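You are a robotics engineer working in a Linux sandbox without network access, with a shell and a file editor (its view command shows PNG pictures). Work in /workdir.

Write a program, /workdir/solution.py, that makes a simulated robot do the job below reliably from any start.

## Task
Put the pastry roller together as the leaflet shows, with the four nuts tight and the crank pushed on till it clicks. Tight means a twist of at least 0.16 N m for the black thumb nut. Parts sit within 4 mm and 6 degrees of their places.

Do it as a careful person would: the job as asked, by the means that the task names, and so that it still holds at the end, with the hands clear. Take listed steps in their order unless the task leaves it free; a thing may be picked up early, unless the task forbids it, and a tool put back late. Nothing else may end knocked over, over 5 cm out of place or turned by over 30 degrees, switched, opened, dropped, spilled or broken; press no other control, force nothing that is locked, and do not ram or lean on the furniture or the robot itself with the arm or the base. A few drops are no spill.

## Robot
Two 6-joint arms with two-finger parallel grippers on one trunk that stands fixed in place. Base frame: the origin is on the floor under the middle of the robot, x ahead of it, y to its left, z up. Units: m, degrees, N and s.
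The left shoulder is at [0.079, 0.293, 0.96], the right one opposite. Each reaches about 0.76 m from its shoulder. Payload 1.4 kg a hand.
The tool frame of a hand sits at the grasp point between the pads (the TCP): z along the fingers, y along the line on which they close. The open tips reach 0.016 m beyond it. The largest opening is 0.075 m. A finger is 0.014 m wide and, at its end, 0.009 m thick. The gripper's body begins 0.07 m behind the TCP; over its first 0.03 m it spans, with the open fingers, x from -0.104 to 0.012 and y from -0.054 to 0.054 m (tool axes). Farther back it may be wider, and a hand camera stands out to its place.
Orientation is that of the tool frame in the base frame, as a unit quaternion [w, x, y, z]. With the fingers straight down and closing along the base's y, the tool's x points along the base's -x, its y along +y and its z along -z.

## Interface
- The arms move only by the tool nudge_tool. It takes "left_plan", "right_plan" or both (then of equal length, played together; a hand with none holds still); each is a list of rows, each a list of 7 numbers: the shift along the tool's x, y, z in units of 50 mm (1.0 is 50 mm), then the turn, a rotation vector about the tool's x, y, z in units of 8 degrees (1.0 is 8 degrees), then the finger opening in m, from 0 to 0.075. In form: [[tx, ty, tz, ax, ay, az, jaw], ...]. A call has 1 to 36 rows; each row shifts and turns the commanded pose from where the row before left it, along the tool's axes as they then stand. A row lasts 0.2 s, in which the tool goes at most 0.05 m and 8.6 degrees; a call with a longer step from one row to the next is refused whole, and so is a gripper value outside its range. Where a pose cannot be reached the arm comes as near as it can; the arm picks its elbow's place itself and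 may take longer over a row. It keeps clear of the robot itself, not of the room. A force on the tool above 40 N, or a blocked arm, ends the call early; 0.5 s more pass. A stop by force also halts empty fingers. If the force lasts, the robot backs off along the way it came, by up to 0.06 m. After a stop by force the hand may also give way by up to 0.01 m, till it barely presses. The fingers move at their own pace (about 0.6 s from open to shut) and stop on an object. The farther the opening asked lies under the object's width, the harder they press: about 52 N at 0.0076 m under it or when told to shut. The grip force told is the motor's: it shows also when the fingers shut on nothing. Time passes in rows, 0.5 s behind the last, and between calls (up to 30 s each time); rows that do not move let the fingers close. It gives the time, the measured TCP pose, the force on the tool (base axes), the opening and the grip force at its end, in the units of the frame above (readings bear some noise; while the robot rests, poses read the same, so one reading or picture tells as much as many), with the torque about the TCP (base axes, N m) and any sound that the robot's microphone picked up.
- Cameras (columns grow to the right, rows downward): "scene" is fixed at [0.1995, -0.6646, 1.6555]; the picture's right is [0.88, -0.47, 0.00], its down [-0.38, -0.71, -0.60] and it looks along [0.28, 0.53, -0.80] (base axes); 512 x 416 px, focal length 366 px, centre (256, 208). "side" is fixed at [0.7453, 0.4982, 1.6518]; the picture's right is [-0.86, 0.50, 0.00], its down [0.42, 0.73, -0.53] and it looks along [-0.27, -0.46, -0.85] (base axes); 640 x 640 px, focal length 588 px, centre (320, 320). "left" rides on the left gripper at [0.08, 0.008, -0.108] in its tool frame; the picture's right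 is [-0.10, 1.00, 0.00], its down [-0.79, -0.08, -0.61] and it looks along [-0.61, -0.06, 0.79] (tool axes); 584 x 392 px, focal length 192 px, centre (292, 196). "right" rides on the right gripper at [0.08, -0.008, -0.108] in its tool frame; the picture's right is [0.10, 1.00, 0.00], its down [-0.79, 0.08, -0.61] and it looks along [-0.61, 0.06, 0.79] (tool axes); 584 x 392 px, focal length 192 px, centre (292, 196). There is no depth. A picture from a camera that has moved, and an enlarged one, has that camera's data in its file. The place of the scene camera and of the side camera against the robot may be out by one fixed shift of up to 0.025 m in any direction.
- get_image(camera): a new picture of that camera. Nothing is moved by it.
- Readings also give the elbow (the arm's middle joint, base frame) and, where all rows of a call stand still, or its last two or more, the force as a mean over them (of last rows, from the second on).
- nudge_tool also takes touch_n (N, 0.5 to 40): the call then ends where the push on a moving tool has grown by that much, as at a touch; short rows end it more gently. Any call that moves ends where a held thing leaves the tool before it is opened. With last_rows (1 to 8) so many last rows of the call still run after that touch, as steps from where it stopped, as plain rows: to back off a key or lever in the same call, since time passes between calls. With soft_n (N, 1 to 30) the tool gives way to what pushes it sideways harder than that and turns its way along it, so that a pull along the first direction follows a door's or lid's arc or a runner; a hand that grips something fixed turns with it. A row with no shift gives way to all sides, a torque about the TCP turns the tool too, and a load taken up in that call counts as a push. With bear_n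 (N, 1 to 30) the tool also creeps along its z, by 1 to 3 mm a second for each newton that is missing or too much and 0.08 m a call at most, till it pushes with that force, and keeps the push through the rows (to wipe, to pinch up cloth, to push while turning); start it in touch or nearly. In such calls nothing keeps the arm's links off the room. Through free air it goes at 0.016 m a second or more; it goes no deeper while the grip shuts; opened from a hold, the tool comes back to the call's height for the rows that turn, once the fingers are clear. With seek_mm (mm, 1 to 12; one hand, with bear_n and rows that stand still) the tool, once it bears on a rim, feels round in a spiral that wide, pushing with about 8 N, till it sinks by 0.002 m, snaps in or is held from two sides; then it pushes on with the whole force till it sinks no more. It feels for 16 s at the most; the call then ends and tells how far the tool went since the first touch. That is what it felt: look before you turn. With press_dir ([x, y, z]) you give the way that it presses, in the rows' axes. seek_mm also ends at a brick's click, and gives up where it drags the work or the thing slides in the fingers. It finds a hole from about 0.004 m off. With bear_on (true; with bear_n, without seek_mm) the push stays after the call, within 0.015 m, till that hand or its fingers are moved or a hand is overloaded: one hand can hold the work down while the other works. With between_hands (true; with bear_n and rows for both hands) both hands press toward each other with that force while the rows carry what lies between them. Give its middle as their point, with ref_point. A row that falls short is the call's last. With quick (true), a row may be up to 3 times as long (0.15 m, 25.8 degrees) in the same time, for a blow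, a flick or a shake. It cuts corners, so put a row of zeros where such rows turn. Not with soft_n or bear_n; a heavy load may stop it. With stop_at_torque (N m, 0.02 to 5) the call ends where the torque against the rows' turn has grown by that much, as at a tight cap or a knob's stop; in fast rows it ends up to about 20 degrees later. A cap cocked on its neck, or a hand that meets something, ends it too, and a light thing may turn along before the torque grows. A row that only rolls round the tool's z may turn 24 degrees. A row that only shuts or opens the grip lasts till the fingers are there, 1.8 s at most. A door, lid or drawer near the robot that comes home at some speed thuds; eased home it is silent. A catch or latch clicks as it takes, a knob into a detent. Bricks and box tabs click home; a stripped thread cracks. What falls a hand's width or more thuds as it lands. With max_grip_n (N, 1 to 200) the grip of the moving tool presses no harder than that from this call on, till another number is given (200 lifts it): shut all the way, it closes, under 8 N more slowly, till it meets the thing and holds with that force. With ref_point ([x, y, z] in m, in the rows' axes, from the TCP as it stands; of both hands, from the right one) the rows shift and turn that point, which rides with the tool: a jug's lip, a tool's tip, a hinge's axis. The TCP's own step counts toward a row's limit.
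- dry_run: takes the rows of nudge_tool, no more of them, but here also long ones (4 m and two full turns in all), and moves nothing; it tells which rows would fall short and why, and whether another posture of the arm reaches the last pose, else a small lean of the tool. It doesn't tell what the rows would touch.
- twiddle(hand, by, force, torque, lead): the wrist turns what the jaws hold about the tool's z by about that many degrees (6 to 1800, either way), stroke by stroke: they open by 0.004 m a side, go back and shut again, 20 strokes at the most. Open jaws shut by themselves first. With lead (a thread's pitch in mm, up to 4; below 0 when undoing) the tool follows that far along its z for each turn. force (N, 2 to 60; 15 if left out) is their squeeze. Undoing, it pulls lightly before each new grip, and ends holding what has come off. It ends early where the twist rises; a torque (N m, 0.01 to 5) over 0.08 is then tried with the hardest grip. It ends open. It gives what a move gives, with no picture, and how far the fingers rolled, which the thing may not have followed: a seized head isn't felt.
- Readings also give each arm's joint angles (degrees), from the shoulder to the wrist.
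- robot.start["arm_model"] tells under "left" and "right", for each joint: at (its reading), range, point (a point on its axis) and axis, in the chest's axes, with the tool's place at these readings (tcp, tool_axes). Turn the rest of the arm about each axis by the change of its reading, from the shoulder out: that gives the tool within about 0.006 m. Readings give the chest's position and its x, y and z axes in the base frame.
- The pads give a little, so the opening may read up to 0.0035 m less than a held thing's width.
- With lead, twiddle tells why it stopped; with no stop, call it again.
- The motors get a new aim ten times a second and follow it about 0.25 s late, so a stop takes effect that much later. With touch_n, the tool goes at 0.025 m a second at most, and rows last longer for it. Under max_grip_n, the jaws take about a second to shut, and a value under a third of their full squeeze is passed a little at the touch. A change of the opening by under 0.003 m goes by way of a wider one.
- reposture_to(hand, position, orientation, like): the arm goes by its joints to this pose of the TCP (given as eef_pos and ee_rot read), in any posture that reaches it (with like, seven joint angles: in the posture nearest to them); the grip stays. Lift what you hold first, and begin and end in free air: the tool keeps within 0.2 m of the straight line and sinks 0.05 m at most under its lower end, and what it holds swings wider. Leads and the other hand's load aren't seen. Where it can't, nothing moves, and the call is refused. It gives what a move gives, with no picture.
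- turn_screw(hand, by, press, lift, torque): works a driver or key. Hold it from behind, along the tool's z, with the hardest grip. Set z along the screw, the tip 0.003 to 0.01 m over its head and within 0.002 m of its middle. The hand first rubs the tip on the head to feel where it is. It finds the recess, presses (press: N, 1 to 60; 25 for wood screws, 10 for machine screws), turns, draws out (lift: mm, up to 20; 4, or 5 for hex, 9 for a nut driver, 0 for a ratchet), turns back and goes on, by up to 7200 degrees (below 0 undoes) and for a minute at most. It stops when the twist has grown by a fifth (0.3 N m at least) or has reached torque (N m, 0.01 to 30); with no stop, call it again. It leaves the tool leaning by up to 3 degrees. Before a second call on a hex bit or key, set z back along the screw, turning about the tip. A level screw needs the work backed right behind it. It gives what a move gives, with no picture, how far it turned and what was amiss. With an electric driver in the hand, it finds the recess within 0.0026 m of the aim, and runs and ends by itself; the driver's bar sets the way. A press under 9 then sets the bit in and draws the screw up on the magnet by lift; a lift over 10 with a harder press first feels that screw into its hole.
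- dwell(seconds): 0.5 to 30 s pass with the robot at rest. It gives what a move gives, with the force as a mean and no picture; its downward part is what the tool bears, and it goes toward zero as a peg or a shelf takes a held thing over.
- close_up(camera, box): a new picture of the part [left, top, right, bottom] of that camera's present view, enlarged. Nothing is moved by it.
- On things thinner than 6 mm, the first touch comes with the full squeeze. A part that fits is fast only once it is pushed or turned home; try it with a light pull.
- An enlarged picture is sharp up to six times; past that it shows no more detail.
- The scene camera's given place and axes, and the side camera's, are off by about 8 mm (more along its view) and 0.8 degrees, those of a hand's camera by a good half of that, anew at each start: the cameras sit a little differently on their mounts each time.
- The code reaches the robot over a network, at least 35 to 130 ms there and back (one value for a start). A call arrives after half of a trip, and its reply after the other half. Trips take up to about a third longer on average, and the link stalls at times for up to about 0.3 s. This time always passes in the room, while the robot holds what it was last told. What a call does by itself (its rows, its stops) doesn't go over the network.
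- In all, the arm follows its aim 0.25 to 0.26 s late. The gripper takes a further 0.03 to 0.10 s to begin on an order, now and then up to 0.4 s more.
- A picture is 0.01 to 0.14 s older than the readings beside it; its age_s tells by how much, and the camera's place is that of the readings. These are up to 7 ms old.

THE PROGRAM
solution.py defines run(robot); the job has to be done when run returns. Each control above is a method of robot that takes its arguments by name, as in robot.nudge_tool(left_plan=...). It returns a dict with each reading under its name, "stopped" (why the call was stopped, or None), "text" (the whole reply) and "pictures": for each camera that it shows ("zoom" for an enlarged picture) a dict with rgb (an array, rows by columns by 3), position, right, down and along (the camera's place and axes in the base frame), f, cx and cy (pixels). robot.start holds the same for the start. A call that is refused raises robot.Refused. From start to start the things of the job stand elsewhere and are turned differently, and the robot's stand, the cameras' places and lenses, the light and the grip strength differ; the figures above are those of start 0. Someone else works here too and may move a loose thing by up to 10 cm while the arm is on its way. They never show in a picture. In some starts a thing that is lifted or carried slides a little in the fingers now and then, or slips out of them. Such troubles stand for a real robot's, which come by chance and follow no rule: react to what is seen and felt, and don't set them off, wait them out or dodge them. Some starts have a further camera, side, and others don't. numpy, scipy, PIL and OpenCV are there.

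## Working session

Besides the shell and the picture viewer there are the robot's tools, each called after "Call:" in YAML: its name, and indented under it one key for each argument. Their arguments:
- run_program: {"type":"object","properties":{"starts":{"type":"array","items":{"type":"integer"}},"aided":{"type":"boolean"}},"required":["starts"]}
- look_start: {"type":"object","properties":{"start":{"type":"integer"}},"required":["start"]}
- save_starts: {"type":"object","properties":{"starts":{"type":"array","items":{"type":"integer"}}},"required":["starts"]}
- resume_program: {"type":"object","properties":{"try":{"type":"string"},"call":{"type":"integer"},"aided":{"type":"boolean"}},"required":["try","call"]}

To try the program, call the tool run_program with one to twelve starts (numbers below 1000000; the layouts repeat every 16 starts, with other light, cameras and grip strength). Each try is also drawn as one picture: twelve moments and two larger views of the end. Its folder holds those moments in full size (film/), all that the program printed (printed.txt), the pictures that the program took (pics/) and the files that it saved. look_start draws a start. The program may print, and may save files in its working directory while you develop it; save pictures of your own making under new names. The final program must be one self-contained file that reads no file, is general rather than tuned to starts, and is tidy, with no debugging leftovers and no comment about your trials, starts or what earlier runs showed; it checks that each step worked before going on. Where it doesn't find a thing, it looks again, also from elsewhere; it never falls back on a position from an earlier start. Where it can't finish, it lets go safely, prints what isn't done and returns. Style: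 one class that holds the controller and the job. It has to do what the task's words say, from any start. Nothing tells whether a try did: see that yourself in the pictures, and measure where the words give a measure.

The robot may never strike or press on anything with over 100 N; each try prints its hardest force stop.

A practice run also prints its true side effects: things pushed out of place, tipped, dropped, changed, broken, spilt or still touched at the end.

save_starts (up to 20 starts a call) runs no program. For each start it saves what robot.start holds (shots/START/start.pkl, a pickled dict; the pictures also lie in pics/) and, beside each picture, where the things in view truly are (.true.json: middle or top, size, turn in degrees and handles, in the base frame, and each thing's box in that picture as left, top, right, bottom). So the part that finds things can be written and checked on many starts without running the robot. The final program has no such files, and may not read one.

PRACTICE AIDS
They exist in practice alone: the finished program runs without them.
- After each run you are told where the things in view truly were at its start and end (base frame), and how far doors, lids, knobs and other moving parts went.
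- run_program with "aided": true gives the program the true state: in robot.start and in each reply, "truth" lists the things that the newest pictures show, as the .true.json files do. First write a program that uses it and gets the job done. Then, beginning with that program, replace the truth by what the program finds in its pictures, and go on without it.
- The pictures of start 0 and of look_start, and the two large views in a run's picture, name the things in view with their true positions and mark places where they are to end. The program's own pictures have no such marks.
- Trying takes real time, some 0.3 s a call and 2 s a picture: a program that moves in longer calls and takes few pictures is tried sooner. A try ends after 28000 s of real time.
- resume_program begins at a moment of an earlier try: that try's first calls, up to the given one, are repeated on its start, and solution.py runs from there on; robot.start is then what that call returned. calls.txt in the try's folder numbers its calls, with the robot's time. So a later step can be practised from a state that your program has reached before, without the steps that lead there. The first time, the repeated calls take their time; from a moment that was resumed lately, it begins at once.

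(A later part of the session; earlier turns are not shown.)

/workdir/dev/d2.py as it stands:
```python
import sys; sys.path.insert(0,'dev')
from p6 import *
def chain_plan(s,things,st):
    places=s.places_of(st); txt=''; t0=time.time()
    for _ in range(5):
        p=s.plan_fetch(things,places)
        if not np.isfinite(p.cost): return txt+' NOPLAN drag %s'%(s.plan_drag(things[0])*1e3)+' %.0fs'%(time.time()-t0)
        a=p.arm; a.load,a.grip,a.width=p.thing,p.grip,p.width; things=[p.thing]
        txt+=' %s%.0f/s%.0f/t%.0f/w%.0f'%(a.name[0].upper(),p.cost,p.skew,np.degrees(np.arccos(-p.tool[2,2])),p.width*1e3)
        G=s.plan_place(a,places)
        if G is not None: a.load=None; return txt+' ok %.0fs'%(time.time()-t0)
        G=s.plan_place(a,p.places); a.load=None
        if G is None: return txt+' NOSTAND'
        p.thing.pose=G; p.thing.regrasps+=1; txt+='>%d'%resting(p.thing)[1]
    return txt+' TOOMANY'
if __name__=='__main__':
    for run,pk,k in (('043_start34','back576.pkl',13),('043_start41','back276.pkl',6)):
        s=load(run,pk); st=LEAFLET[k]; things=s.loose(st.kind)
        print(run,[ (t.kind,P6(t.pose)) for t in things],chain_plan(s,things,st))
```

```bash
cd /workdir; cat src/e_plan.py
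```

```text
    # -------------------------------------------------------------------------------- planning

    def rate(self, arm, tools, gaps, floors, costs, relief, moves=LIFT, drop=0.0, closing=None):
        """Chooses from each row of tool poses the cheapest, counting reach and clearance in.

        The moves have to be within reach as well.  Gives the costs (infinite where none will do),
        the columns, and how much higher than its pose the tool has to stop (up to the drop).
        """
        size = tools.shape[:2]
        gaps, floors, costs = (np.broadcast_to(a, size).copy() for a in (gaps, floors, costs))
        tips = (tools[..., 2, :] @ [0, 0, 16 * MM, 1] - np.abs(tools[..., 2, 0]) * 7 * MM
                - np.abs(tools[..., 2, 1]) * (gaps / 2 + 5 * MM)) - floors - 2.4 * MM
        live = np.nonzero(np.isfinite(costs) & (tools[..., 2, 2] < -0.5) & (tips > -drop))
        room = np.zeros(size)
        for part in zip(*(np.array_split(index, 1 + len(index) // 20000) for index in live)):
            room[part] = leeway(self.joints(arm, moves[:, None] @ tools[part])).min(0)
        costs += np.where(room > 2, 4 * ramp(room, 14, 2), np.inf) + 3 * ramp(tips, 4.6 * MM, 0)
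        costs += 5 * np.arccos(np.clip(-tools[..., 2, 2], -1, 1)) ** 2
        best = Record(costs=np.full(size[0], np.inf), columns=np.zeros(size[0], int),
                      lifts=np.zeros(size[0]))
        order, width = np.argsort(costs), 50 if size[0] == 1 else 1
        level = moves[:2][moves[:2, 2, 3] < MM]
        for first in range(0, min(size[1], 40 * width), width):
            rows, ranks = np.nonzero(np.take_along_axis(costs, order[:, first:first + width], 1)
                                     < best.costs[:, None] - (first > 4 * width) * 3)
            columns = order[rows, first + ranks]
            q = self.joints(arm, level[:, None] @ tools[rows, columns])
            lifts = np.maximum(self.shortfall(arm, relief, q, gaps[rows, columns]).max(0),
                               -tips[rows, columns, None]).clip(0)
            if closing is not None:
                fingers = hand_skin(closing.widths[columns])[:, len(PALM_SKIN):]
                lifts = np.maximum(lifts, self.sunk(closing.relief, act(
                    tools[rows, columns], fingers))[:, [0, 0, 1, 1]])
            totals = (costs[rows, columns][:, None] + [7, 2, 0.6, 0]
                      + np.where(lifts > drop, np.inf, lifts / 0.006))
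            for row, column, total, lift in zip(rows, columns, totals, lifts):
                if total.min() < best.costs[row]:
                    best.costs[row], best.columns[row] = total.min(), column
                    best.lifts[row] = lift[total.argmin()]
        return best

    def rate_places(self, arm, kind, places, hold, relief):
        """For each of the holds: the best of the places to put a part."""
        return self.rate(arm, places.poses @ hold.poses[:, None], hold.widths[:, None] + places.room,
                         act(places.poses, SHAPES[kind].corners)[..., 2].min(1),
                         places.costs + hold.costs[:, None], relief, places.moves, places.drop)

    def plan_pick(self, arm, thing, places, relief, near=None):
        """The cheapest grasp by which the arm can take a thing and put it to one of the places;
        preferably near a given pose."""
        poses = thing.pose @ spins(thing.kind)
        hold = holds(thing.kind, poses)
        onward = self.rate_places(arm, thing.kind, places, hold, relief).costs
        # A far part may have to be taken askew; the closing fingers then turn it.
        askew = len(poses) == 1
        spin, index, yaw, roll, room = grid(
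            np.arange(len(poses)), np.flatnonzero(np.isfinite(onward)),
            (0, 15, -15, 30, -30, 45, -45) if askew else [0],
            [0] if "roller" in thing.kind else (0, 8, -8, 16, -16, 24, -24), (12 * MM, 20 * MM))
        if not len(index):
            return Record(cost=np.inf)
        pads = poses[spin] @ hold.poses[index] @ shift(z=PAD)
        centres = shift(*origin(pads).T)
        tilts = twist(np.c_[np.zeros((len(roll), 3)), unit(np.cross(EZ, pads[:, :3, 1])) * roll[:, None]])
        tools = centres @ turn(Z, yaw) @ tilts @ inv(centres) @ pads @ shift(z=-PAD)
        gaps = np.minimum(0.075, hold.widths[index] / np.cos(np.radians(yaw)) + room
                          + 0.02 * np.tan(np.radians(np.abs(yaw) + np.abs(roll) / 2)))
        costs = onward[index] + np.abs(yaw) / 5 + np.abs(roll) / 2 - room / 0.008
        eyes = origin(tools @ arm.mount) + HOVER
        costs += 8 * hidden(TRUNK.planes[:1], centre_of(thing), eyes)
        if near is not None:
            distance, angle = apart(near, tools)
            costs += np.minimum(3, distance / 0.01 + angle / 10)
        closing = Record(relief=self.relief(-1, thing) + 2.5 * MM * thing.misses, widths=hold.widths[index])
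        best = self.rate(arm, tools[None], gaps, act(thing.pose, thing.body.corners)[:, 2].min(),
                         costs, relief, closing=closing)
        k = best.columns[0]
        return Record(cost=best.costs[0], arm=arm, thing=thing, places=places, tool=tools[k],
                      gap=gaps[k], width=hold.widths[index[k]], skew=abs(yaw[k]) + abs(roll[k]),
                      grip=inv(spins(thing.kind)[spin[k]] @ hold.poses[index[k]]))

    def plan_place(self, arm, places):
        """The pose in which to let go of the load, at the cheapest of the places, or None."""
        hold = Record(poses=inv(arm.grip)[None], widths=np.array([arm.width]), costs=np.zeros(1))
        best = self.rate_places(arm, arm.load.kind, places, hold, self.relief(floor=-1))
        if np.isfinite(best.costs[0]):
            return shift(z=best.lifts[0]) @ places.poses[best.columns[0]]

    def places_of(self, seat):
        moves = shift(*np.outer(seat.way_in, [0, 1]))
        if seat.kind == "nut":
            moves = np.r_[moves, seat.pose @ turn(Z, [40, -40]) @ inv(seat.pose)]
        return Record(poses=self.base.pose @ seat.poses, costs=np.zeros(len(seat.poses)),
                      moves=self.base.pose @ moves @ inv(self.base.pose), drop=seat.drop,
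                      room=SEAT_ROOM)

    def stands(self, thing, places, relief, turns):
        """Free places on the table where a thing lies so many turns from upright, with the cost
        of going on from there to its places."""
        kind = thing.kind
        rest = next(way for way, count in [resting(thing), *rests(kind)] if count == turns)
        x, y, yaw = grid(np.arange(0.22, 0.6, 0.015), np.arange(-0.6, 0.6, 0.015),
                         np.arange(0, 360, 15) if kind != "nut" or turns else [0])
        poses = shift(x, y, self.ground(x, y)) @ turn(Z, yaw) @ rest
        i, j = map_cells(act(poses, thing.body.skin[::max(1, len(thing.body.skin) // 50)]))
        costs = np.where((self.level[i, j] & (relief[i, j, 2] < self.table())).all(1), 0, np.inf)
        costs += 2 * (relief[i, j, 3] > self.table()).any(1)
        for end in (thing.pose, places.poses[0]):
            costs += 2 * (norm(origin(poses - end)[:, :2], axis=1) / 0.3) ** 2
        chosen = np.argsort(costs - self.dice.gumbel(0, 2.5, len(costs)))[:200]
        poses, costs = poses[chosen], costs[chosen] + 6 * thing.regrasps
        places = self.stands(thing, places, relief, turns - 1) if turns else places
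        hold, onward = holds(kind, rest @ spins(kind)), []
        tools = poses[:, None, None] @ spins(kind)[::2, None] @ hold.poses
        tools = tools.reshape(len(poses), -1, 4, 4)
        for arm in self.arms:
            ahead = self.rate_places(arm, kind, places, hold, relief).costs
            onward.append(self.rate(arm, tools, np.resize(hold.widths, tools.shape[1]) + 0.02,
                                    self.table(), np.resize(ahead, tools.shape[1]), relief).costs)
        costs = costs + np.min(onward, 0)
        best = np.argsort(costs)[:len(costs) // (2 if len(spins(kind)) > 1 else 1)]
        return Record(poses=(poses[best, None] @ twins(kind)).reshape(-1, 4, 4), moves=LIFT,
                      costs=np.repeat(costs[best], len(twins(kind))), drop=8 * MM,
                      room=STAND_ROOM)

    def detours(self, thing, places, relief):
        """Yields stands where a thing lies a turn nearer to upright, then ones where it lies as
        it does now."""
        turns = resting(thing)[1]
        for count in range(max(0, turns - 1), turns + 1):
            yield self.stands(thing, places, relief, count)

    def ground(self, x, y):
        """The height of the table, or of a tray's floor."""
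        points, heights = np.c_[x, y, 0 * x], self.table() + 0 * x
        for tray in self.loose("tray"):
            within = (np.abs(act(inv(tray.pose), points)) < TRAY * MM)[:, :2].all(1)
            heights = heights + TRAY_FLOOR * MM * within
        return heights

    def plan_fetch(self, things, places):
        """The best grasp of any of the things, for their places or else for a stand on the way."""
        relief = self.relief(floor=-1)
        plans = [self.plan_pick(arm, thing, places, relief) for thing in things for arm in self.arms]
        for thing in things if min(plan.cost for plan in plans) > DETOUR else ():
            for stands in self.detours(thing, places, relief):
                plans += [self.plan_pick(arm, thing, stands, relief) for arm in self.arms]
                if min(plan.cost for plan in plans[-2:]) < np.inf:
                    break
        return min(plans, key=lambda plan: plan.cost)

    def plan_drag(self, thing):
        """The level shift that best takes a thing to open ground within easy reach."""
        angles, lengths = grid(np.arange(0, 360, 15), (0.03, 0.06, 0.09))
        pulls, points = turn(Z, angles)[:, :3, 0] * lengths[:, None], act(thing.pose, thing.body.skin)
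        swept = points + np.linspace(0, 1, 16)[:, None, None, None] * pulls[:, None]
        heights, ends = self.relief(-1, thing)[map_cells(swept)], swept[-1].mean(1)
        blocked = (heights[..., 0] > swept[..., Z] + 4 * MM).mean(-1)
        reach = norm(ends[:, None, :2] - np.array([*SHOULDER.values()])[:, :2], axis=2).min(1)
        slender = np.ptp(points[:, Z]) / np.ptp(points @ unit(pulls).T, axis=0)
        costs = (200 * (blocked.max(0) - blocked[0]) + 8 * (heights[-1, ..., 3] > self.table()).mean(-1)
                 + ((reach - 0.4) / 0.08) ** 2 + 10 * ramp(slender, 1, 1.6)
                 + 50 * ((ends[:, X] < 0.23) | (np.abs(ends[:, Y]) > 0.6)))
        return pulls[np.argmin(costs - self.dice.gumbel(0, 0.3, len(costs)))]
```

```bash
cd /workdir; cat src/f_act.py
```

```text
    # ---------------------------------------------------------------------- picking and placing

    def footing(self, thing):
        """How far a thing's lowest point is believed to be above the ground."""
        foot = act(thing.pose, thing.body.corners)[:, 2].min() - 2 * MM * ("roller" in thing.kind)
        return foot - self.ground(*thing.pose[:2, 3:])[0]

    def sight(self, thing, picture):
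        """Measures a loose thing anew; tells whether the picture shows it there."""
        pose, middle, blocks = thing.pose, thing.body.skin.mean(0), self.blocks(thing)
        if thing.astray:
            found = locate(thing.body, pose, picture, spread(5, 5, pose, middle), blocks)
        else:
            pose = shift(z=-self.footing(thing)) @ pose
            found = locate(thing.body, pose, picture, spread(
                np.array([5, 5, 2]), np.array([1.5, 1.5, 3]), pose, middle), blocks)
        if found.merit > FOUND and found.share > 0.25:
            thing.pose = found.pose
        if found.share > 0.6:
            thing.missing = thing.pose is not found.pose
        return thing.pose is found.pose

    def sight_around(self, thing, picture):
        """Measures the loose things next to a thing in the same picture."""
        for other in self.loose(*KIT, "long roller", "tray"):
            nearest = norm(act(other.pose, other.body.skin) - origin(thing.pose), axis=1).min()
            if other is thing or nearest > 0.08:
                continue
            if other.kind != "tray":
                self.sight(other, picture)
                continue
            other.pose[2, 3] = self.table() + np.clip(self.footing(thing), -3 * MM, 3 * MM)
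            doubt = spread(np.array([4, 4, 0.01]), np.array([0.01, 0.01, 0.7]), other.pose)
            found = locate(other.body, other.pose, picture, doubt, self.blocks(other))
            if found.merit > 0.45:
                other.pose = found.pose

    def holding(self, arm):
        return arm.load is not None and arm.gap > max(arm.width - 4 * MM, 0.6 * MM)

    def inspect(self, arm, slide=1.0):
        """Measures how the load sits in the hand, unless the machine hides it."""
        load = arm.load
        load.pose = self.pose(arm) @ arm.grip
        picture = self.photo_of(arm, act(load.pose, load.body.corners), 0.012)
        for slide in (slide, 2.5) if self.holding(arm) else ():
            doubt = spread(np.array([4 * slide, 0.8, 4 * slide]), np.array([1.5, 6 * slide, 1.5]),
                           arm.grip, act(inv(arm.grip), [PAD * EZ])[0])
            found = locate(load.body, load.pose, picture, doubt, self.blocks(load))
            if found.share < 0.45 and slide < 1:
                return
            if found.merit > (FOUND if slide > 2 else SURE):
                arm.grip, load.pose = inv(picture.tool) @ found.pose, found.pose
                return
        raise Setback(f"the {load.kind} does not sit in the hand as it should")

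    def go(self, arm, tool):
        if not self.travel(arm, self.reach(arm, tool[None])[0]):
            raise Setback("the arm did not get to where it had to go")

    @staticmethod
    def is_far(thing):
        return min(norm((origin(thing.pose) - shoulder)[:2]) for shoulder in SHOULDER.values()) > 0.6

    def hover_by(self, arm, thing, tool):
        """Hovers over a grasp and measures the thing and its neighbours, from farther off if the
        view is blocked."""
        for offset in (HOVER, (0.03, 0, 0.1)):
            self.go(arm, shift(*offset) @ tool)
            picture = self.photo_of(arm, act(thing.pose, thing.body.corners), 0.05)
            if self.sight(thing, picture):
                self.sight_around(thing, picture)
                if offset is not HOVER:
                    self.go(arm, shift(*HOVER) @ tool)
                return
            if thing.missing:
                break
        raise Setback(f"the {thing.kind} is not where it was", thing)

    def approach(self, things, places):
        """Hovers over one of the things; gives a grasp that suits what the camera sees there."""
        plan = self.plan_fetch(things, places)
        for _ in range(4):
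            if np.isinf(plan.cost) or plan.cost > STRAIN and self.is_far(things[0]):
                self.drag(things[0])
                plan = self.plan_fetch(things, places)
            if np.isinf(plan.cost):
                break
            arm, thing, hover = plan.arm, plan.thing, plan.tool
            self.set_jaws(arm, plan.gap)
            self.hover_by(arm, thing, hover)
            plan = self.plan_pick(arm, thing, plan.places, self.relief(floor=-1), hover)
            if np.isinf(plan.cost):
                plan = self.plan_fetch([thing], places)
            elif np.all(np.array(apart(hover, plan.tool)) < (0.02, 17)):
                return plan
        raise Setback(f"no grasp for the {things[0].kind} is within reach")

    def pick(self, plan):
        arm, goal = plan.arm, plan.tool
        if abs(plan.gap - arm.jaw) > 3 * MM:
            self.set_jaws(arm, plan.gap)
        self.settle(arm, shift(*HOVER * 0.7) @ goal, 2.5 * MM, EZ, tries=3)
        self.glide(arm, goal, 0.012)
        if miss(self.pose(arm), goal) < 9 * MM:
            self.settle(arm, goal, 1.6 * MM, tries=1)
            self.settle(arm, goal, 3.5 * MM, tries=2)
        if miss(self.pose(arm), goal) < 5 * MM:
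            self.set_jaws(arm, 0)
        arm.load, arm.grip, arm.width = plan.thing, plan.grip, plan.width
        if not self.holding(arm) or arm.gap > plan.width + 1.2 * MM:
            arm.load = None
            self.set_jaws(arm, plan.gap)
            self.glide(arm, shift(*HOVER) @ goal)
            plan.thing.misses += 1
            raise Setback(f"the fingers did not close on the {plan.thing.kind}", plan.thing)
        self.glide(arm, shift(*HOVER) @ goal)
        self.inspect(arm)
        plan.thing.misses = 0

    def release(self, arm, way_out, room=SEAT_ROOM):
        """Lets go; a heavy load's weight is handed over first, so that the arm does not spring."""
        if "roller" in arm.load.kind:
            self.send(arm, np.linspace(arm.aim, arm.q + self.lag(arm, arm.q), 5))
        self.set_jaws(arm, min(0.075, arm.gap + room))
        arm.load.pose, arm.load = self.pose(arm) @ arm.grip, None
        self.glide(arm, shift(*way_out) @ self.pose(arm))

    def set_down(self, arm, places, planned=()):
        """Puts the load on a free spot, from where it is best taken to the places."""
        thing = arm.load
        thing.pose = self.pose(arm) @ arm.grip
        for stands in chain(planned, self.detours(thing, places, self.relief(floor=-1))):
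            pose = self.plan_place(arm, stands)
            if pose is not None:
                break
        else:
            raise Setback(f"there is no room to put the {thing.kind} down")
        self.go(arm, shift(*HOVER) @ pose @ inv(arm.grip))
        self.glide(arm, pose @ inv(arm.grip), 0.012)
        self.release(arm, HOVER, stands.room)
        thing.pose, thing.astray, thing.regrasps = pose, False, thing.regrasps + 1
        if not self.sight(thing, self.photo_of(arm, act(pose, thing.body.corners), 0.03)):
            thing.missing = True

    def fetch(self, seat):
        """Takes a part for the seat, by way of a stand if need be; gives the arm that holds it."""
        things = self.loose(seat.kind)
        for _ in range(5):
            things = [thing for thing in things if not thing.missing] or things
            if things[0].missing:
                self.refind(things[0])
            plan = self.approach(things, self.places_of(seat))
            self.pick(plan)
            arm, things = plan.arm, [plan.thing]
            if self.plan_place(arm, self.places_of(seat)) is not None:
                return arm
            self.set_down(arm, self.places_of(seat), [plan.places] * (plan.places.moves is LIFT))
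        raise Setback(f"the {seat.kind} cannot be brought to its place")

    # -------------------------------------------------------------------------------- building

    def view_machine(self, arm):
        """Measures the load and the base; gives a picture, and the base's pose as the hand has to
        take it in this posture."""
        if arm.load is not None:
            self.inspect(arm, 0.5)
        picture = self.photo_of(arm, act(self.base.pose, self.base.body.corners), 0.005)
        found = self.sight_base([picture])
        if not found.good and found.share > 0.2:
            found = self.sight_base([picture], (8, 5, 3, 1.5, 0.7, 0.4), least=0.38)
        if not found.good and found.share > 0.2:
            raise Setback("the base is not where it was", self.base)
        return self.register(picture), found.pose

    def align(self, arm, local, within, way):
        """Brings the load to a pose in the base's frame; gives the base's pose for this posture."""
        for _ in range(4):
            _, base = self.view_machine(arm)
            goal, way_now = base @ local @ inv(arm.grip), base[:3, :3] @ way
            if miss(self.pose(arm), goal, way_now) < 1.3 * within:
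                break
            self.settle(arm, goal, within, way_now)
        return base

    def hover_over(self, arm, seat):
        """Takes the load to the start of its way in; gives its pose there and the one in which to
        let go, both in the base's frame."""
        local = inv(self.base.pose) @ self.plan_place(arm, self.places_of(seat))
        above = shift(*(seat.way_in - origin(local - seat.pose)).clip(0)) @ local
        self.go(arm, self.base.pose @ shift(z=0.008) @ above @ inv(arm.grip))
        return above, local

    def fingertips(self, thing, point, moves=LIFT):
        """The arm and the pose with which shut fingers best touch a thing at a point."""
        yaw, pitch, roll = grid(np.arange(-180, 180, 15), np.arange(-45, 46, 7.5), np.arange(-48, 49, 8))
        tools = shift(*point) @ hanging(yaw, pitch, roll) @ shift(z=-17 * MM)
        relief, plans = self.relief(-1, thing), []
        for arm in self.arms:
            effort = np.abs(self.joints(arm, tools) - arm.q).max(1) / 20 + np.abs(roll) / 10
            plans.append((self.rate(arm, tools[None], 0, self.table(), effort, relief, moves), arm))
        best, arm = min(plans, key=lambda plan: plan[0].costs[0])
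        if np.isinf(best.costs[0]):
            raise Setback(f"the {thing.kind} is out of reach")
        self.set_jaws(arm, 0)
        return arm, tools[best.columns[0]]

    def press(self, thing, local):
        """Pushes down on a part with shut fingers, as far as a point in the base's frame."""
        arm, tool = self.fingertips(thing, act(self.base.pose, [local])[0])
        above, below = shift(z=np.array([0.04, -0.012])) @ inv(self.base.pose) @ tool
        self.go(arm, self.base.pose @ above)
        _, base = self.view_machine(arm)
        self.settle(arm, base @ above, 1.5 * MM, EZ)
        self.glide(arm, base @ below, 0.01, rest=1)
        self.glide(arm, base @ above, start=base @ below)
        self.set_jaws(arm, 0.05)

    def drag(self, thing):
        """Draws a part that cannot be grasped to a better place, with shut fingers on top of it."""
        points = act(thing.pose, thing.body.skin)
        top = points[points[:, 2] > points[:, 2].max() - 1.5 * MM]
        before = top[norm(top - top.mean(0), axis=1).argmin()]
        spot, pull = act(inv(thing.pose), [before]), shift(*self.plan_drag(thing))
        arm, tool = self.fingertips(thing, before, np.r_[[pull], LIFT])
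        self.hover_by(arm, thing, tool)
        tool = shift(*act(thing.pose, spot)[0] - before) @ tool
        depth = 4 * MM + 0.03 * norm(origin(tool)[:2] - SHOULDER[arm.name][:2]) ** 2
        self.glide(arm, shift(z=0.015) @ tool)
        self.settle(arm, shift(z=0.01) @ tool, 2 * MM, tries=2)
        tools = shift(z=np.array([0.01, -depth, -depth, 0.04])) @ [tool, tool, pull @ tool, pull @ tool]
        self.follow(arm, self.legs(arm, tools), 0.008)
        self.set_jaws(arm, 0.05)
        thing.pose = pull @ thing.pose
        self.refind(thing)

    def onlooker(self, point):
        """An arm whose camera has a point of the machine in view."""
        arm = min(self.arms, key=lambda arm: norm(origin(self.pose(arm)) - point))
        if norm(origin(self.pose(arm)) - point) > 0.18:
            arm = self.nearer_arm(point)
            self.look_at(arm, point, 0.28)
        return arm

    def seating(self, thing, seat):
        """Finds a part on the base, at its seat or stuck above it; gives its offset from there."""
        place = origin(self.base.pose @ seat.pose)
        doubt = spread(1.5, np.array([6 if seat.kind == "crank" else 1.5, 1.5, 1.5]))
        arm, postures = self.onlooker(place), []
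        for _ in range(3):
            if postures:
                self.look_at(arm, place, 0.26, postures)
            picture, base = self.view_machine(arm)
            fits = [locate(thing.body, pose, picture, doubt, self.blocks(thing))
                    for pose in base @ seat.landings]
            best = max(fits, key=lambda found: found.merit + 0.12 * (found is fits[0]))
            if best.merit > FOUND:
                thing.pose = self.base.pose @ inv(base) @ best.pose
                return untwist(inv(base @ seat.pose) @ best.pose)
            postures.append(arm.q)
        raise Setback(f"the {thing.kind} is not on the base", thing)

    def enter(self, arm, seat):
        """Takes the load a little way into its seat; if it meets the rim, it feels for the way in
        at spots ever farther around.

        Gives the tool's pose there, and the one in which to let go.
        """
        above, local = self.hover_over(arm, seat)
        way, axes = unit(seat.way_in), turn(Y, 90 * (seat.kind == "crank"))
        if "roller" in seat.kind:
            above = shift(z=0.026) @ local
        start, end = origin(np.array([above, local]) - seat.pose) @ way
        depths = np.maximum([start, seat.rim - 7 * MM, seat.rim - 12 * MM], end) - start
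        spots, bias = scatter(4.5 * MM, seat.play), np.zeros(2)
        for group in np.split(spots, range(4, len(spots), 6)):
            base = self.align(arm, above, (1.7 if seat.kind in FRAMES else 1) * MM, way)
            frame, last = base @ axes, [self.pose(arm)]
            for spot in group:
                poses = frame @ shift(*spot - bias, depths) @ inv(axes) @ above
                tools = poses @ inv(arm.grip)
                ran = self.follow(arm, self.legs(arm, [*last, *tools[:2]]), 0.006)
                error = origin(self.pose(arm) @ arm.grip - poses[1]) @ frame[:3, :3]
                last = [tools[1], tools[0]]
                if ran and error[Z] < 4.5 * MM:
                    ran, last[0] = self.glide(arm, tools[2], 0.006, tools[1]), tools[2]
                    if origin(self.pose(arm) @ arm.grip - poses[2]) @ frame[:3, Z] < 5.5 * MM:
                        return tools[2], base @ local @ inv(arm.grip)
                if not (ran and self.holding(arm)):
                    break
                bias += 0.6 * (error[:2].clip(-4 * MM, 4 * MM) - bias)
            self.glide(arm, base @ above @ inv(arm.grip), start=last[0] if ran else None)
        raise Setback(f"the {seat.kind} does not go in")

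    def insert(self, arm, seat):
        """Lowers the load to its seat and lets go."""
        entered, seated = self.enter(arm, seat)
        self.glide(arm, seated, 0.012, start=entered)
        top = self.base.pose @ shift(*seat.way_in) @ seat.pose
        self.release(arm, max(0.03, origin(top - seated @ arm.grip)[Z]) * EZ)

    def confirm(self, thing, seat):
        """Makes sure that a part sits at its place; a block that sticks is pressed home."""
        for _ in range(4):
            offset = self.seating(thing, seat)
            if seat.kind not in BLOCKS or offset[Z] < 3.5 * MM:
                break
            self.press(thing, origin(seat.pose) + thing.body.corners[:, Z].max() * EZ)
        if norm(offset[:3] * [1, 1, 0.7]) > 3.8 * MM or norm(offset[3:]) > 5:
            raise Setback(f"the {thing.kind} does not sit at its place", thing)
```

```bash
cd /workdir; cat src/g_nut.py src/h_crank.py src/i_job.py; cat dev/wrap.py; cat dev/r6.py
```

```text
    # ------------------------------------------------------------------------------------ nuts

    def stroke(self, arm, nut, pose, grips):
        """The longest clockwise turn of a nut about a pose in the base's frame that the arm can
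        make with one of the grips; gives the nut's poses along it, and the grip."""
        poses = pose @ turn(Z, np.arange(360, -360, -STROKE_STEP))
        tools = self.base.pose @ poses @ inv(grips)[:, None]
        q = self.joints(arm, tools)
        free = np.minimum(leeway(q), leeway(self.joints(arm, shift(z=0.01) @ tools))) > 2
        free[free] = self.clearance(arm, self.relief(without=nut), q[free], NUT_GAP) > 0
        lengths = np.zeros(free.shape, int)
        for k in range(len(poses)):
            lengths[:, k] = np.minimum(STROKE // STROKE_STEP, lengths[:, k - 1] + 1) * free[:, k]
        worth = lengths * grips[:, 2, 2, None] ** 4
        row, end = np.unravel_index(worth.argmax(), worth.shape)
        return poses[end + 1 - lengths[row, end]:end + 1], grips[row]

    def start_nut(self, arm, seat):
        """Turns the nut on its stud with a slight wobble, till a light pull shows that the thread
        has caught."""
        nut, up = arm.load, shift(*seat.way_in)
        for wobble in np.array([2, 3, 3, 4, 4]) * MM:
            poses, _ = self.stroke(arm, nut, shift(z=0.008) @ seat.pose, arm.grip[None])
            if len(poses) * STROKE_STEP < 45:
                break
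            poses = shift(z=-0.008) @ poses
            self.go(arm, self.base.pose @ shift(z=0.008) @ up @ poses[0] @ inv(arm.grip))
            base = self.align(arm, up @ poses[0], 1 * MM, EZ)
            tools = base @ shift(z=2 * MM) @ spiral(wobble, len(poses)) @ poses @ inv(arm.grip)
            self.glide(arm, tools[0], 0.005)
            self.follow(arm, self.joints(arm, tools), len(poses) * 0.24 * MM)
            pulled = base @ up @ poses[-1] @ inv(arm.grip)
            self.glide(arm, pulled, 0.005, start=tools[-1], rest=1)
            if self.holding(arm) and origin(pulled - self.pose(arm))[2] > 3.5 * MM:
                self.glide(arm, shift(z=-0.009) @ pulled, 0.005, start=pulled)
                return self.release(arm, 0.03 * EZ)
        raise Setback("the nut does not catch the thread")

    def turn_nut(self, arm, tools):
        """Plays a stroke; gives how far it got, and whether the nut is tight."""
        path = self.joints(arm, tools)
        if self.follow(arm, path, stop_at_torque=0.25):
            return len(path), False
        first = norm(path - arm.q, axis=1).argmin()
        for k in range(first, min(first + 15, len(path) - 1)):
            self.follow(arm, path[k:k + 2], rest=2)
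            if self.reply[arm.name + "_torque"][Z] > TIGHT:
                return k + 2, True
        return min(first + 16, len(path)), False

    def tighten(self, nut, seat):
        """Runs a nut down its stud, stroke by stroke, till it takes a firm twist."""
        height = np.clip(self.seating(nut, seat)[Z], 0, 0.009)
        pitches = np.array([0, 10, -10, 20, -20, 30, -30])
        grips = inv(shift(z=12.5 * MM) @ hanging(0, pitches) @ shift(z=-PAD))
        plans = [(*self.stroke(arm, nut, nut.seat, grips), arm) for arm in self.arms]
        poses, grip, arm = max(plans, key=lambda plan: len(plan[0]) - 50 * norm(
            origin(self.pose(plan[2]) - nut.pose)))
        if len(poses) * STROKE_STEP < 30:
            raise Setback("the nut cannot be turned from here")
        tools = poses @ inv(grip)
        self.set_jaws(arm, NUT_GAP)
        self.go(arm, self.base.pose @ shift(z=0.04) @ tools[0])
        _, base = self.view_machine(arm)
        self.settle(arm, base @ shift(z=0.028) @ tools[0], 3 * MM, EZ, tries=2)
        self.glide(arm, base @ shift(z=height) @ tools[0], 0.012)
        tight, turned = False, 0
        while not tight and turned < 11 * 360:
            stroke = base @ shift(z=max(0, height - turned * THREAD / 360)) @ tools
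            self.settle(arm, stroke[0], 2.5 * MM, tries=2)
            self.set_jaws(arm, 0)
            count, tight = self.turn_nut(arm, stroke) if arm.gap > 0.024 else (0, False)
            self.set_jaws(arm, NUT_GAP)
            if not count:
                break
            turned += count * STROKE_STEP
            if not tight:
                self.follow(arm, np.r_[[arm.q], self.joints(arm, stroke[count - 1::-1])], rest=1)
        self.glide(arm, shift(z=0.04) @ self.pose(arm))
        down = self.seating(nut, seat)[Z] < 4 * MM
        if turned >= 11 * 360 and not down:
            nut.misses += 1
            raise Setback("the nut does not run down its stud", nut)
        if not (tight and down):
            raise Setback("the nut is not tight")

    # ----------------------------------------------------------------------------------- crank

    def push_crank(self, arm, start):
        """Pushes along the shaft, ever harder, till a click is heard; gives the last aim."""
        step = shift(*self.base.pose[:3, X] * -6 * MM)
        for _ in range(8):
            if self.clicked or not self.glide(arm, step @ start, 0.004, start, rest=1):
                break
            start = step @ start
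        return start

    def start_crank(self, arm, seat):
        """Slides the crank on the shaft and pushes it home; the roller is then drawn back to the
        middle of its play."""
        self.clicked = False
        entered, seated = self.enter(arm, seat)
        self.glide(arm, seated, 0.006, self.push_crank(arm, entered), rest=1)
        self.release(arm, HOVER)

    def click_crank(self, crank, seat):
        """Makes sure that the crank is on; if it has not clicked, the finger tips push its hub."""
        spot = origin(self.base.pose @ seat.pose @ shift(0.04))
        for _ in range(3):
            self.look_at(self.nearer_arm(spot), spot, 0.26)
            offset = self.seating(crank, seat)
            if self.clicked:
                return
            behind = origin(self.base.pose @ seat.pose @ shift(offset[X] + 0.036, 0, -0.006))
            moves = shift(*np.array([np.zeros(3), HOVER, -0.025 * self.base.pose[:3, X]]).T)
            arm, tool = self.fingertips(crank, behind, moves)
            self.go(arm, shift(*HOVER) @ tool)
            self.settle(arm, tool, 2 * MM)
            self.glide(arm, tool, start=self.push_crank(arm, tool))
            self.glide(arm, shift(*HOVER) @ tool)
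        raise Setback("the crank does not click")

    # --------------------------------------------------------------------------------- the job

    def back_off(self, arm):
        """Lifts the hand straight up till it is clear of everything."""
        for _ in range(5):
            if self.clearance(arm, self.relief(), arm.q, arm.gap, self.load_skin(arm)) > 1:
                break
            self.glide(arm, shift(z=0.03) @ self.pose(arm))

    def recover(self, setback, seat):
        """Gets back to empty hands and a true picture of the workplace."""
        if setback.thing is not None:
            setback.thing.missing, setback.thing.seat, setback.thing.home = True, None, False
        for arm in self.arms:
            if arm.load is not None and not self.holding(arm):
                arm.load.pose, arm.load.missing = self.pose(arm) @ arm.grip, True
                arm.load = None
            self.back_off(arm)
        if self.base.missing:
            self.find_base(self.nearer_arm(origin(self.base.pose)))
        for arm in self.arms:
            if arm.load is not None:
                self.set_down(arm, self.places_of(seat))
        place = self.base.pose @ seat.pose
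        for thing in self.loose(seat.kind):
            if thing.missing:
                self.refind(thing, self.base.pose @ seat.landings)
                offset = np.abs(origin(inv(place) @ thing.pose))
                on_studs = seat.kind in (*BLOCKS, "nut") and offset[:2].max() < 5 * MM
                if (on_studs or offset.max() < 3 * MM) and not thing.misses:
                    thing.seat = seat.pose

    def install(self, seat):
        """Puts a part on the machine, unless it is there already, and makes it fast."""
        begin, finish = {"nut": (self.start_nut, self.tighten),
                         "crank": (self.start_crank, self.click_crank)}.get(
                             seat.kind, (self.insert, self.confirm))
        thing = next((t for t in self.things if t.seat is seat.pose), None)
        if thing is None:
            arm = self.fetch(seat)
            thing = arm.load
            begin(arm, seat)
            thing.seat = seat.pose
        finish(thing, seat)
        thing.home, thing.pose = True, self.base.pose @ thing.seat

    def persist(self, seat):
        """Installs a part, and begins anew after each setback."""
        setback = None
        for _ in range(6):
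            try:
                if setback:
                    self.recover(setback, seat)
                return self.install(seat)
            except Setback as error:
                setback = error
        raise setback

    def retire(self):
        """Puts down what the hands hold, and takes them away from the machine."""
        for arm in self.arms:
            self.back_off(arm)
            if self.holding(arm):
                try:
                    self.set_down(arm, self.places_of(
                        next(seat for seat in LEAFLET if seat.kind == arm.load.kind)))
                except Setback:
                    self.glide(arm, shift(z=-0.25) @ self.pose(arm), touch_n=8)
                    self.release(arm, HOVER)
        for arm in self.arms:
            self.drive(arm, self.rest_joints(arm), self.relief())

    def work(self):
        """Does the whole job, or says what is left of it."""
        steps = list(LEAFLET)
        try:
            self.calibrate()
            self.survey()
            while steps:
                self.persist(steps[0])
                del steps[0]
        except (Setback, self.robot.Refused) as error:
            print(f"Stopped because {error}. Not done:", ", ".join(step.kind for step in steps))
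        self.retire()


# ===== development wrapper =====
import pickle, time, traceback
np.set_printoptions(linewidth=200, suppress=True, precision=2)
_LOG = open('log.txt', 'w', buffering=1)
def S6(x): return np.round(np.r_[x[:3]*1e3, x[3:]], 1)
def P6(T): return np.round(np.r_[T[:3,3]*1e3, np.degrees(np.arctan2(T[1,0],T[0,0])), np.degrees(np.arccos(np.clip(T[2,2],-1,1)))], 1)
class Spy:
    def __init__(s, r): s._r=r; s.start=r.start; s.Refused=r.Refused; s.n=0; s.truth=r.start.get('truth'); s.t=r.start.get('t',0); s.last=None
    def __getattr__(s, name):
        f=getattr(s._r,name)
        def call(**k):
            s.n+=1; r=f(**k); s.last=r; s.t=r.get('t',s.t)
            if r.get('truth') is not None and r.get('pictures'): s.truth=r['truth']
            if r.get('stopped'): log('   STOPPED', name, r['stopped'])
            for key in r:
                if 'out of reach' in key or 'sound' in key or 'heard' in key: log('   NOTE', key, r[key])
            return r
        return call
SPY=[None]
def log(*a): print('[%d %.0f]'%(SPY[0].n, SPY[0].t), *a, file=_LOG)
_fit=fit; LASTFIT=[]
def fit(body, pose, pictures, covariance, widths, blocks=None, mean=None):
    f=_fit(body,pose,pictures,covariance,widths,blocks,mean); LASTFIT.append((body,Record(**vars(f)),pictures,blocks,pose)); del LASTFIT[:-18]; return f
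_locate=locate; LASTLOC=[None]; LASTLOCS=[]
def locate(body,pose,picture,*a,**k):
    f=_locate(body,pose,picture,*a,**k); f.picture=picture; LASTLOC[0]=f; LASTLOCS.append(f); del LASTLOCS[:-12]; return f
def overlay(picture, items, name):
    im=np.ascontiguousarray(picture.rgb[:,:,::-1])
    for body,pose,blocks,col in items:
        pts=act(pose,outline(body,pose,picture)[0]); pts=pts[in_view(picture,pts,blocks)]
        for u in project(picture,pts): cv2.circle(im,(int(u[0]*16),int(u[1]*16)),8,col,-1,cv2.LINE_AA,4)
    cv2.imwrite(name,im,[cv2.IMWRITE_JPEG_QUALITY,88])
class Dev(Assembler):
    def __init__(s, robot):
        SPY[0]=Spy(robot); s.shots=[]; s.small=[]; super().__init__(SPY[0])
    def photo(s, arm, box=None):
        p=super().photo(arm,box); p.n=SPY[0].n; p.truth=SPY[0].truth; open('shots.txt','a').write('%d\n'%p.n)
        s.shots.append(dict(n=p.n,arm=arm.name,q=p.q,gap=p.gap,f=p.f,centre=p.centre,pose=p.pose,tool=p.tool,white=p.white,truth=p.truth,box=box)); return p
    def calibrate_mount(s, arm):
        m=arm.mount.copy(); ok=super().calibrate_mount(arm); log('mount',arm.name,ok,S6(untwist(m@inv(arm.mount))),'score %.2f'%max(f[1].score for f in LASTFIT[-18:]),arm.white); return ok
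    def sight_base(s, pictures, *a, **k):
        b=s.base_pose(s.state); r=super().sight_base(pictures,*a,**k); body,f,_,blocks,_=LASTFIT[-1]
        log('base',pictures[0].arm.name,'pic',pictures[0].n,'score %.2f share %.2f'%(f.score,f.share),'innov',S6(untwist(inv(b)@f.pose)),'->',s.state[-4:]*[1e3,1e3,1e3,1],'' if r.good else 'FAILED')
        if not r.good or f.score<.45: overlay(pictures[0],[(body,f.pose,blocks,(255,0,255))],'o%04d_base.jpg'%pictures[0].n)
        return r
    def sight(s, thing, picture, *a, **k):
        b=thing.pose; r=super().sight(thing,picture,*a,**k); f=LASTLOC[0]
        log('sight',thing.kind,'pic',picture.n,'merit %.2f score %.2f share %.2f'%(f.merit,f.score,f.share),'moved',S6(untwist(inv(b)@f.pose)),'' if r else 'FAILED')
        picture.items=getattr(picture,'items',[])+[(thing.body,f.pose,s.blocks(thing),(255,0,255) if r else (0,0,255))]
        overlay(picture,picture.items,'o%04d_sight.jpg'%picture.n); return r
    def sight_around(s, thing, picture):
        super().sight_around(thing,picture); overlay(picture,picture.items+[(t.body,t.pose,None,(255,255,0)) for t in s.loose('tray')],'o%04d_sight.jpg'%picture.n)
    def inspect(s, arm, *a, **k):
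        g=arm.grip; r=False
        try: super().inspect(arm,*a,**k); r=True
        finally:
            f=LASTLOC[0]; picture=f.picture
            log('inspect' if s.holding(arm) else 'EMPTY',arm.load.kind,'pic',picture.n,'merit %.2f score %.2f share %.2f gap %.1f'%(f.merit,f.score,f.share,arm.gap*1e3),'moved',S6(untwist(inv(picture.tool)@f.pose@inv(g))),'' if r else 'FAILED')
            overlay(picture,[(arm.load.body,f.pose,None,(255,0,255))],'o%04d_hand.jpg'%picture.n)
    def pick(s, plan):
        log('PICK',plan.thing.kind,plan.arm.name,'cost %.1f skew %d gap %.0f'%(plan.cost,plan.skew,plan.gap*1e3),'tool',P6(plan.tool),'grip',S6(untwist(inv(plan.grip)))[:3]); super().pick(plan)
    def seating(s, thing, seat, *a):
        del LASTLOCS[:]
        try: r=super().seating(thing,seat,*a); log('SEATED',thing.kind,S6(r),'merits',np.array([f.merit for f in LASTLOCS])); return r
        finally:
            if LASTLOCS: f=max(LASTLOCS,key=lambda f:f.merit); p=f.picture; overlay(p,[(thing.body,f.pose,s.blocks(thing),(255,0,255))],'o%04d_seat.jpg'%p.n)
    def recover(s, e, seat):
        log('SETBACK',e); print('[%d]'%SPY[0].n,e); s.dump('back%d.pkl'%SPY[0].n); super().recover(e,seat)
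    def drag(s, thing):
        log('DRAG',thing.kind,P6(thing.pose)); super().drag(thing)
    def set_jaws(s, arm, opening, **k):
        r=super().set_jaws(arm,opening,**k)
        if opening==0: log('  shut %.1f'%(arm.gap*1e3))
        return r
    def refind(s, thing, *a):
        p=thing.pose; super().refind(thing,*a); log('REFIND',thing.kind,P6(p),'->',P6(thing.pose),'missing' if thing.missing else '')
    def search(s, kind, count, pictures, *a, **k):
        r=super().search(kind,count,pictures,*a,**k); log('search',kind,len(pictures),*['%s %.2f'%(P6(t.pose),t.merit) for t in r]); return r
    def turn_nut(s, arm, tools):
        r=super().turn_nut(arm,tools); log('  stroke',len(tools),r,'T',s.reply[arm.name+'_torque'],'F',s.reply[arm.name+'_contact_force'],'gap %.1f'%(arm.gap*1e3)); return r
    def install(s, seat):
        k=[x is seat for x in LEAFLET].index(True); k=k+100*any(t.home and t.seat is seat.pose for t in s.things); log('STEP',k,seat.kind); super().install(seat); s.dump('s%d.pkl'%(k+1)); log('DUMP',k+1)
    def push_crank(s, arm, start):
        r=super().push_crank(arm,start); log('PUSH',s.clicked,'%.0f mm'%(apart(start,r)[0]*1e3),'F',s.base.pose[:3,:3].T@s.reply[arm.name+'_contact_force']); return r
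    def release(s, arm, *a):
        log('  release',arm.load.kind,P6(inv(s.base.pose)@s.pose(arm)@arm.grip)); super().release(arm,*a)
    def enter(s, arm, seat):
        s.entering=True
        try: return super().enter(arm,seat)
        finally: s.entering=False
    def view_machine(s, arm):
        r=super().view_machine(arm); s.seen=r[1]; return r
    def follow(s, arm, path, *a, **k):
        r=super().follow(arm,path,*a,**k)
        if getattr(s,'entering',0) and len(a) and np.ndim(a[0])==0 and a[0]==0.006:
            log('  ENTER',r,'aim',P6(inv(s.seen)@s.pose(arm,path[-1])@arm.grip),'at',P6(inv(s.seen)@s.pose(arm)@arm.grip),'F',s.seen[:3,:3].T@s.reply[arm.name+'_contact_force'])
        return r
    def glide(s, arm, goal, *a, **k):
        r=super().glide(arm,goal,*a,**k)
        if not r or miss(s.pose(arm),goal)>5*MM: log('    glide',r,'off',S6(np.r_[origin(s.pose(arm)-goal),untwist(inv(goal)@s.pose(arm))[3:]]),'F',s.reply[arm.name+'_contact_force'])
        return r
    def survey(s):
        super().survey()
        for t in s.things: log('thing',t.kind,P6(t.pose),'%.2f'%getattr(t,'merit',0),'%.2f'%getattr(t,'stub',0))
        s.dump('s0.pkl'); log('DUMP',0)
    def press(s, *a):
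        log('PRESS'); super().press(*a)
    def settle(s, arm, goal, *a, **k):
        n=SPY[0].n; e=S6(untwist(inv(goal)@s.pose(arm))); super().settle(arm,goal,*a,**k); log('  settle',SPY[0].n-n,e,'->',S6(untwist(inv(goal)@s.pose(arm))))
    def send(s, arm, aims, **k):
        a0,q0=arm.aim,arm.q; r=super().send(arm,aims,**k)
        open('joints.txt','a').write(' '.join(['%d %d %d %d %d'%(SPY[0].n,arm.name=='right',r,arm.load is not None,len(aims))]+['%.3f'%v for v in np.r_[a0,q0,arm.aim,arm.q,arm.way,arm.stickiness]])+'\n'); return r
    def drive(s, arm, goal, relief):
        ok=super().drive(arm,goal,relief)
        if not ok: log('drive failed',arm.name,arm.q,goal)
        return ok
    def dump(s, name='state.pkl', **more):
        pickle.dump(dict(state=s.state,doubt=s.doubt,arms=[dict(vars(a),load=None if a.load is None else [t is a.load for t in s.things].index(True)) for a in s.arms],things=[{k:v for k,v in vars(t).items() if k!='body'} for t in s.things],shots=s.shots,far=s.far,level=s.level,**more),open(name,'wb'))
    def restore(s, name):
        d=pickle.load(open(name,'rb')); s.state,s.doubt=d['state'],d['doubt']; s.far=d.get('far',.62); s.level=d.get('level')
        s.things=[Record(**{'home':t['seat'] is not None,'misses':0,'regrasps':0,'astray':False,'missing':False,**t},body=SHAPES[t['kind']]) for t in d['things']]; s.base=s.things[0]
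        for t in s.things:
            if t.seat is not None: t.seat=min([x for x in LEAFLET if x.kind==t.kind],key=lambda x:norm(origin(x.pose-t.seat))).pose
        s.arms=[Record(**a) for a in d['arms']]
        for a in s.arms:
            if not hasattr(a,'stickiness'): a.stickiness=np.full(6,.9)
            if not hasattr(a,'f'): a.f=[x['f'] for x in d['shots'] if x['arm']==a.name][0]; a.size=(584,392)
        for a in s.arms: a.load=None if a.load is None else s.things[a.load]
        return d
def run(robot):
    a=Dev(robot)
    try:
        a.work()
    except Exception: print(traceback.format_exc()[-500:]); a.dump()
    import resource; log('END cpu %.0f mem %.0f'%(time.process_time(),resource.getrusage(0).ru_maxrss/1e3))
```

```bash
cd /workdir; cat dev/d10.py; cat dev/off.py; cat dev/p6.py; cat dev/d8.py; echo; cat dev/d9.py; cat dev/L
```

```text
import sys; sys.path.insert(0,'dev')
from d2 import *
s=load('046_start73','back583.pkl'); a=s.arms[1]
for l in open('runs/046_start73/joints.txt'):
    v=np.array(l.split(),float)
    if v[0] in (580,581,583):
        for nm,q in (('aim',v[17:23]),('q',v[23:29])):
            T=forward('right',q)[0]; b=np.abs(act(T,GUARD_BALLS[:,:3]))-GUARD_BOX
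            print(v[0],nm,q.round(1),P6(T),'true',P6(s.pose(a,q)),((norm(b.clip(0),axis=1)-GUARD_BALLS[:,3])*1e3).round(), 'cam',origin(T@a.mount)*1e3)
print(s.shortfall(a,s.relief(-1),v[5:11],.048))
import sys,pickle,glob,time; sys.path[:0]=['dev','.']
from core import *
import core
from mont import mont
np.set_printoptions(linewidth=200,suppress=True,precision=2)
def S6(x): return np.round(np.r_[x[:3]*1e3, x[3:]], 1)
def P6(T): return np.round(np.r_[T[:3,3]*1e3, np.degrees(np.arctan2(T[1,0],T[0,0])), np.degrees(np.arccos(np.clip(T[2,2],-1,1)))], 1)
class Fake:
    def __init__(s): s.start=pickle.load(open('shots/0/start.pkl','rb'))
def load(run,name='state.pkl'):
    d=pickle.load(open(f'runs/{run}/{name}','rb')); s=Assembler(Fake()); s.state,s.doubt=d['state'],d['doubt']
    s.things=[Record(**{'home':t['seat'] is not None,'misses':0,'regrasps':0,'astray':False,'missing':False,**t},body=SHAPES[t['kind']]) for t in d['things']]
    for t in s.things:
        if t.seat is not None: t.seat=min([x for x in LEAFLET if x.kind==t.kind],key=lambda x:norm(origin(x.pose-t.seat))).pose
    if s.things: s.base=s.things[0]
    s.arms=[Record(**a) for a in d['arms']]
    for a in s.arms: a.load=None if a.load is None else s.things[a.load]
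    for a in s.arms:
        if not hasattr(a,'f'): a.f=[x['f'] for x in d['shots'] if x['arm']==a.name][0]; a.size=(584,392)
    s.far=d.get('far',.62); s.level=d.get('level')
    s.d=d; s.run=run; return s
def surveyed(run):
    s=load(run); s.things=[Record(**t,body=SHAPES[t['kind']]) for t in pickle.load(open(f'runs/{run}/things.pkl','rb'))]; s.base=s.things[0]; s.surveyed=True
    for t in sorted([t for t in s.things if t.kind=='short roller'],key=lambda t:t.pose[0,3])[:1]: t.kind='long roller'; t.body=SHAPES[t.kind]
    s.map_level_ground([pic(s,n) for n in s.d['survey']]); return s
def pic(s,n,asis=False):
    sh=[x for x in s.d['shots'] if x['n']==n][0]; fs=sorted([f for f in glob.glob(f'runs/{s.run}/pics/*.png') if '/000_' not in f],key=lambda f:int(f.split('/')[-1].split('_')[0])); fs=fs[-len(open(f'runs/{s.run}/shots.txt').readlines()):] if glob.glob(f'runs/{s.run}/shots.txt') else fs; rgb=cv2.imread(fs[[x['n'] for x in s.d['shots']].index(n)])[:,:,::-1].copy()
    arm=[a for a in s.arms if a.name==sh['arm']][0]
    p=Record(arm=arm,q=sh['q'],gap=sh['gap'],rgb=rgb,f=sh['f'],white=arm.white,centre=sh['centre'],colours=None,smooth=cv2.GaussianBlur(rgb.astype(np.float32),(0,0),.7),truth=sh['truth'],n=n)
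    s.register(p)
    if asis: p.blocks=p.blocks@p.tool@inv(sh['tool']); p.pose,p.tool=sh['pose'],sh['tool']
    return p
def overlay(picture,items,scale=1,im=None):
    if im is None: im=cv2.resize(picture.rgb[:,:,::-1],None,fx=scale,fy=scale,interpolation=cv2.INTER_CUBIC)
    for body,pose,col,*bl in items:
        pts=act(pose,outline(body,pose,picture)[0]); pts=pts[in_view(picture,pts,*bl)]
        for u in (project(picture,pts)+.5)*scale-.5: cv2.circle(im,(int(u[0]*16),int(u[1]*16)),8,col,-1,cv2.LINE_AA,4)
    return im
from p1 import *
def anyrun(run):
    if glob.glob(f'runs/{run}/things.pkl'): return surveyed(run)
    return load(run,'s0.pkl')
RUNS={0:'038_start32',1:'043_start33',2:'043_start34',3:'009_start19',4:'038_start36',5:'009_start21',6:'009_start22',7:'009_start23',8:'038_start40',9:'043_start41',10:None,11:None,12:'043_start44',13:'043_start45',14:'009_start30',15:'043_start63'}
if __name__=='__main__':
    for k in sys.argv[2:]: simulate(anyrun(RUNS[int(k)]),k,int(sys.argv[1]))
import sys; sys.path.insert(0,'dev')
from d2 import *
s=load('046_start72','s18.pkl'); st=LEAFLET[18]; t=s.loose('crank')[0]; print(P6(t.pose),t.regrasps,[ (x.kind,P6(x.pose)) for x in s.loose('tray','cradle')])
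relief=s.relief(-1); pl=s.places_of(st)
hold=holds(t.kind,t.pose@spins(t.kind))
for arm in s.arms:
    on=s.rate_places(arm,t.kind,pl,hold,relief).costs
    print(arm.name,'holds',len(on),'onward',np.isfinite(on).sum(),on.min(), 'pick',s.plan_pick(arm,t,pl,relief).cost)
    for k in np.argsort(on)[:6]: print('    ',on[k].round(1),hold.widths[k],S6(untwist(hold.poses[k])),hold.poses[k][:3,2])
for sd in s.detours(t,pl,relief):
    print('stands',np.isfinite(sd.costs).sum(),np.sort(sd.costs)[:5],[P6(p)[[0,1,3]] for p in sd.poses[:5]])
    for arm in s.arms:
        on=s.rate_places(arm,t.kind,sd,hold,relief).costs
        print(arm.name,'holds',len(on),'onward',np.isfinite(on).sum(), on.min(),'pick',s.plan_pick(arm,t,sd,relief).cost)

import sys; sys.path.insert(0,'dev')
from d2 import *
s=load('046_start72','s18.pkl'); st=LEAFLET[18]; t=s.loose('crank')[0]
relief=s.relief(-1); pl=s.places_of(st)
hold=holds(t.kind,t.pose@spins(t.kind))
print(s.far,[(x.kind,P6(x.pose)[:3]) for x in s.things if x.seat is None])
for arm in s.arms:
    tools=(pl.poses@hold.poses[:,None]); gaps=np.broadcast_to(hold.widths[:,None]+.01,tools.shape[:2])
    ok=tools[...,2,2]<-.5
    room=leeway(s.joints(arm,pl.moves[:,None,None]@tools)).min(0)
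    ok2=ok&(room>2)
    idx=np.argwhere(ok2&(gaps>.05)); print(arm.name,ok.sum(),ok2.sum(),len(idx))
    T=tools[tuple(idx.T)]; q=s.joints(arm,T)
    sf=s.shortfall(arm,relief,q,.061)[:,0]
    for k in np.argsort(sf)[:5]:
        hand=act(T[k],hand_skin(.061)); d=relief[map_cells(hand)][:,0]-hand[:,2]; j=d.argmax()
        print('  ',(sf[k]*1e3).round(1),'tilt %.0f'%np.degrees(np.arccos(-T[k][2,2])),'room %.1f'%room[tuple(idx[k])],P6(inv(s.base.pose)@T[k]),'worst',(hand_skin(.061)[j]*1e3).round(),(act(inv(s.base.pose),hand[j:j+1])*1e3).round(),(d[j]*1e3).round(1))
    print((sf<0).sum())
    L=origin(inv(s.base.pose)@T); tilt=np.degrees(np.arccos(-T[:,2,2]))
    ks=np.flatnonzero((np.abs(L[:,1])>.046)&(L[:,2]>.085)&(L[:,2]<.11)&(tilt<25))
    for k in ks[np.argsort(sf[ks])][:8]:
        hand=act(T[k],hand_skin(.061)); d=relief[map_cells(hand)][:,0]-hand[:,2]; j=d.argmax()
        print('  >',(sf[k]*1e3).round(1),'tilt %.0f'%tilt[k],'room %.1f'%room[tuple(idx[k])],P6(inv(s.base.pose)@T[k]),'worst',(hand_skin(.061)[j]*1e3).round(),(act(inv(s.base.pose),hand[j:j+1])*1e3).round(),(d[j]*1e3).round(1),q[k].round())
#!/bin/bash
# L run from to [extra grep -v]
awk -F'[][ ]' -v a=$2 -v b=$3 '$2>=a && $2<=b' /workdir/runs/$1/log.txt | grep -v -E "${4:-XXXX}" | sed -E 's/  +/ /g; s/\[ /[/g' | cut -c1-170
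```

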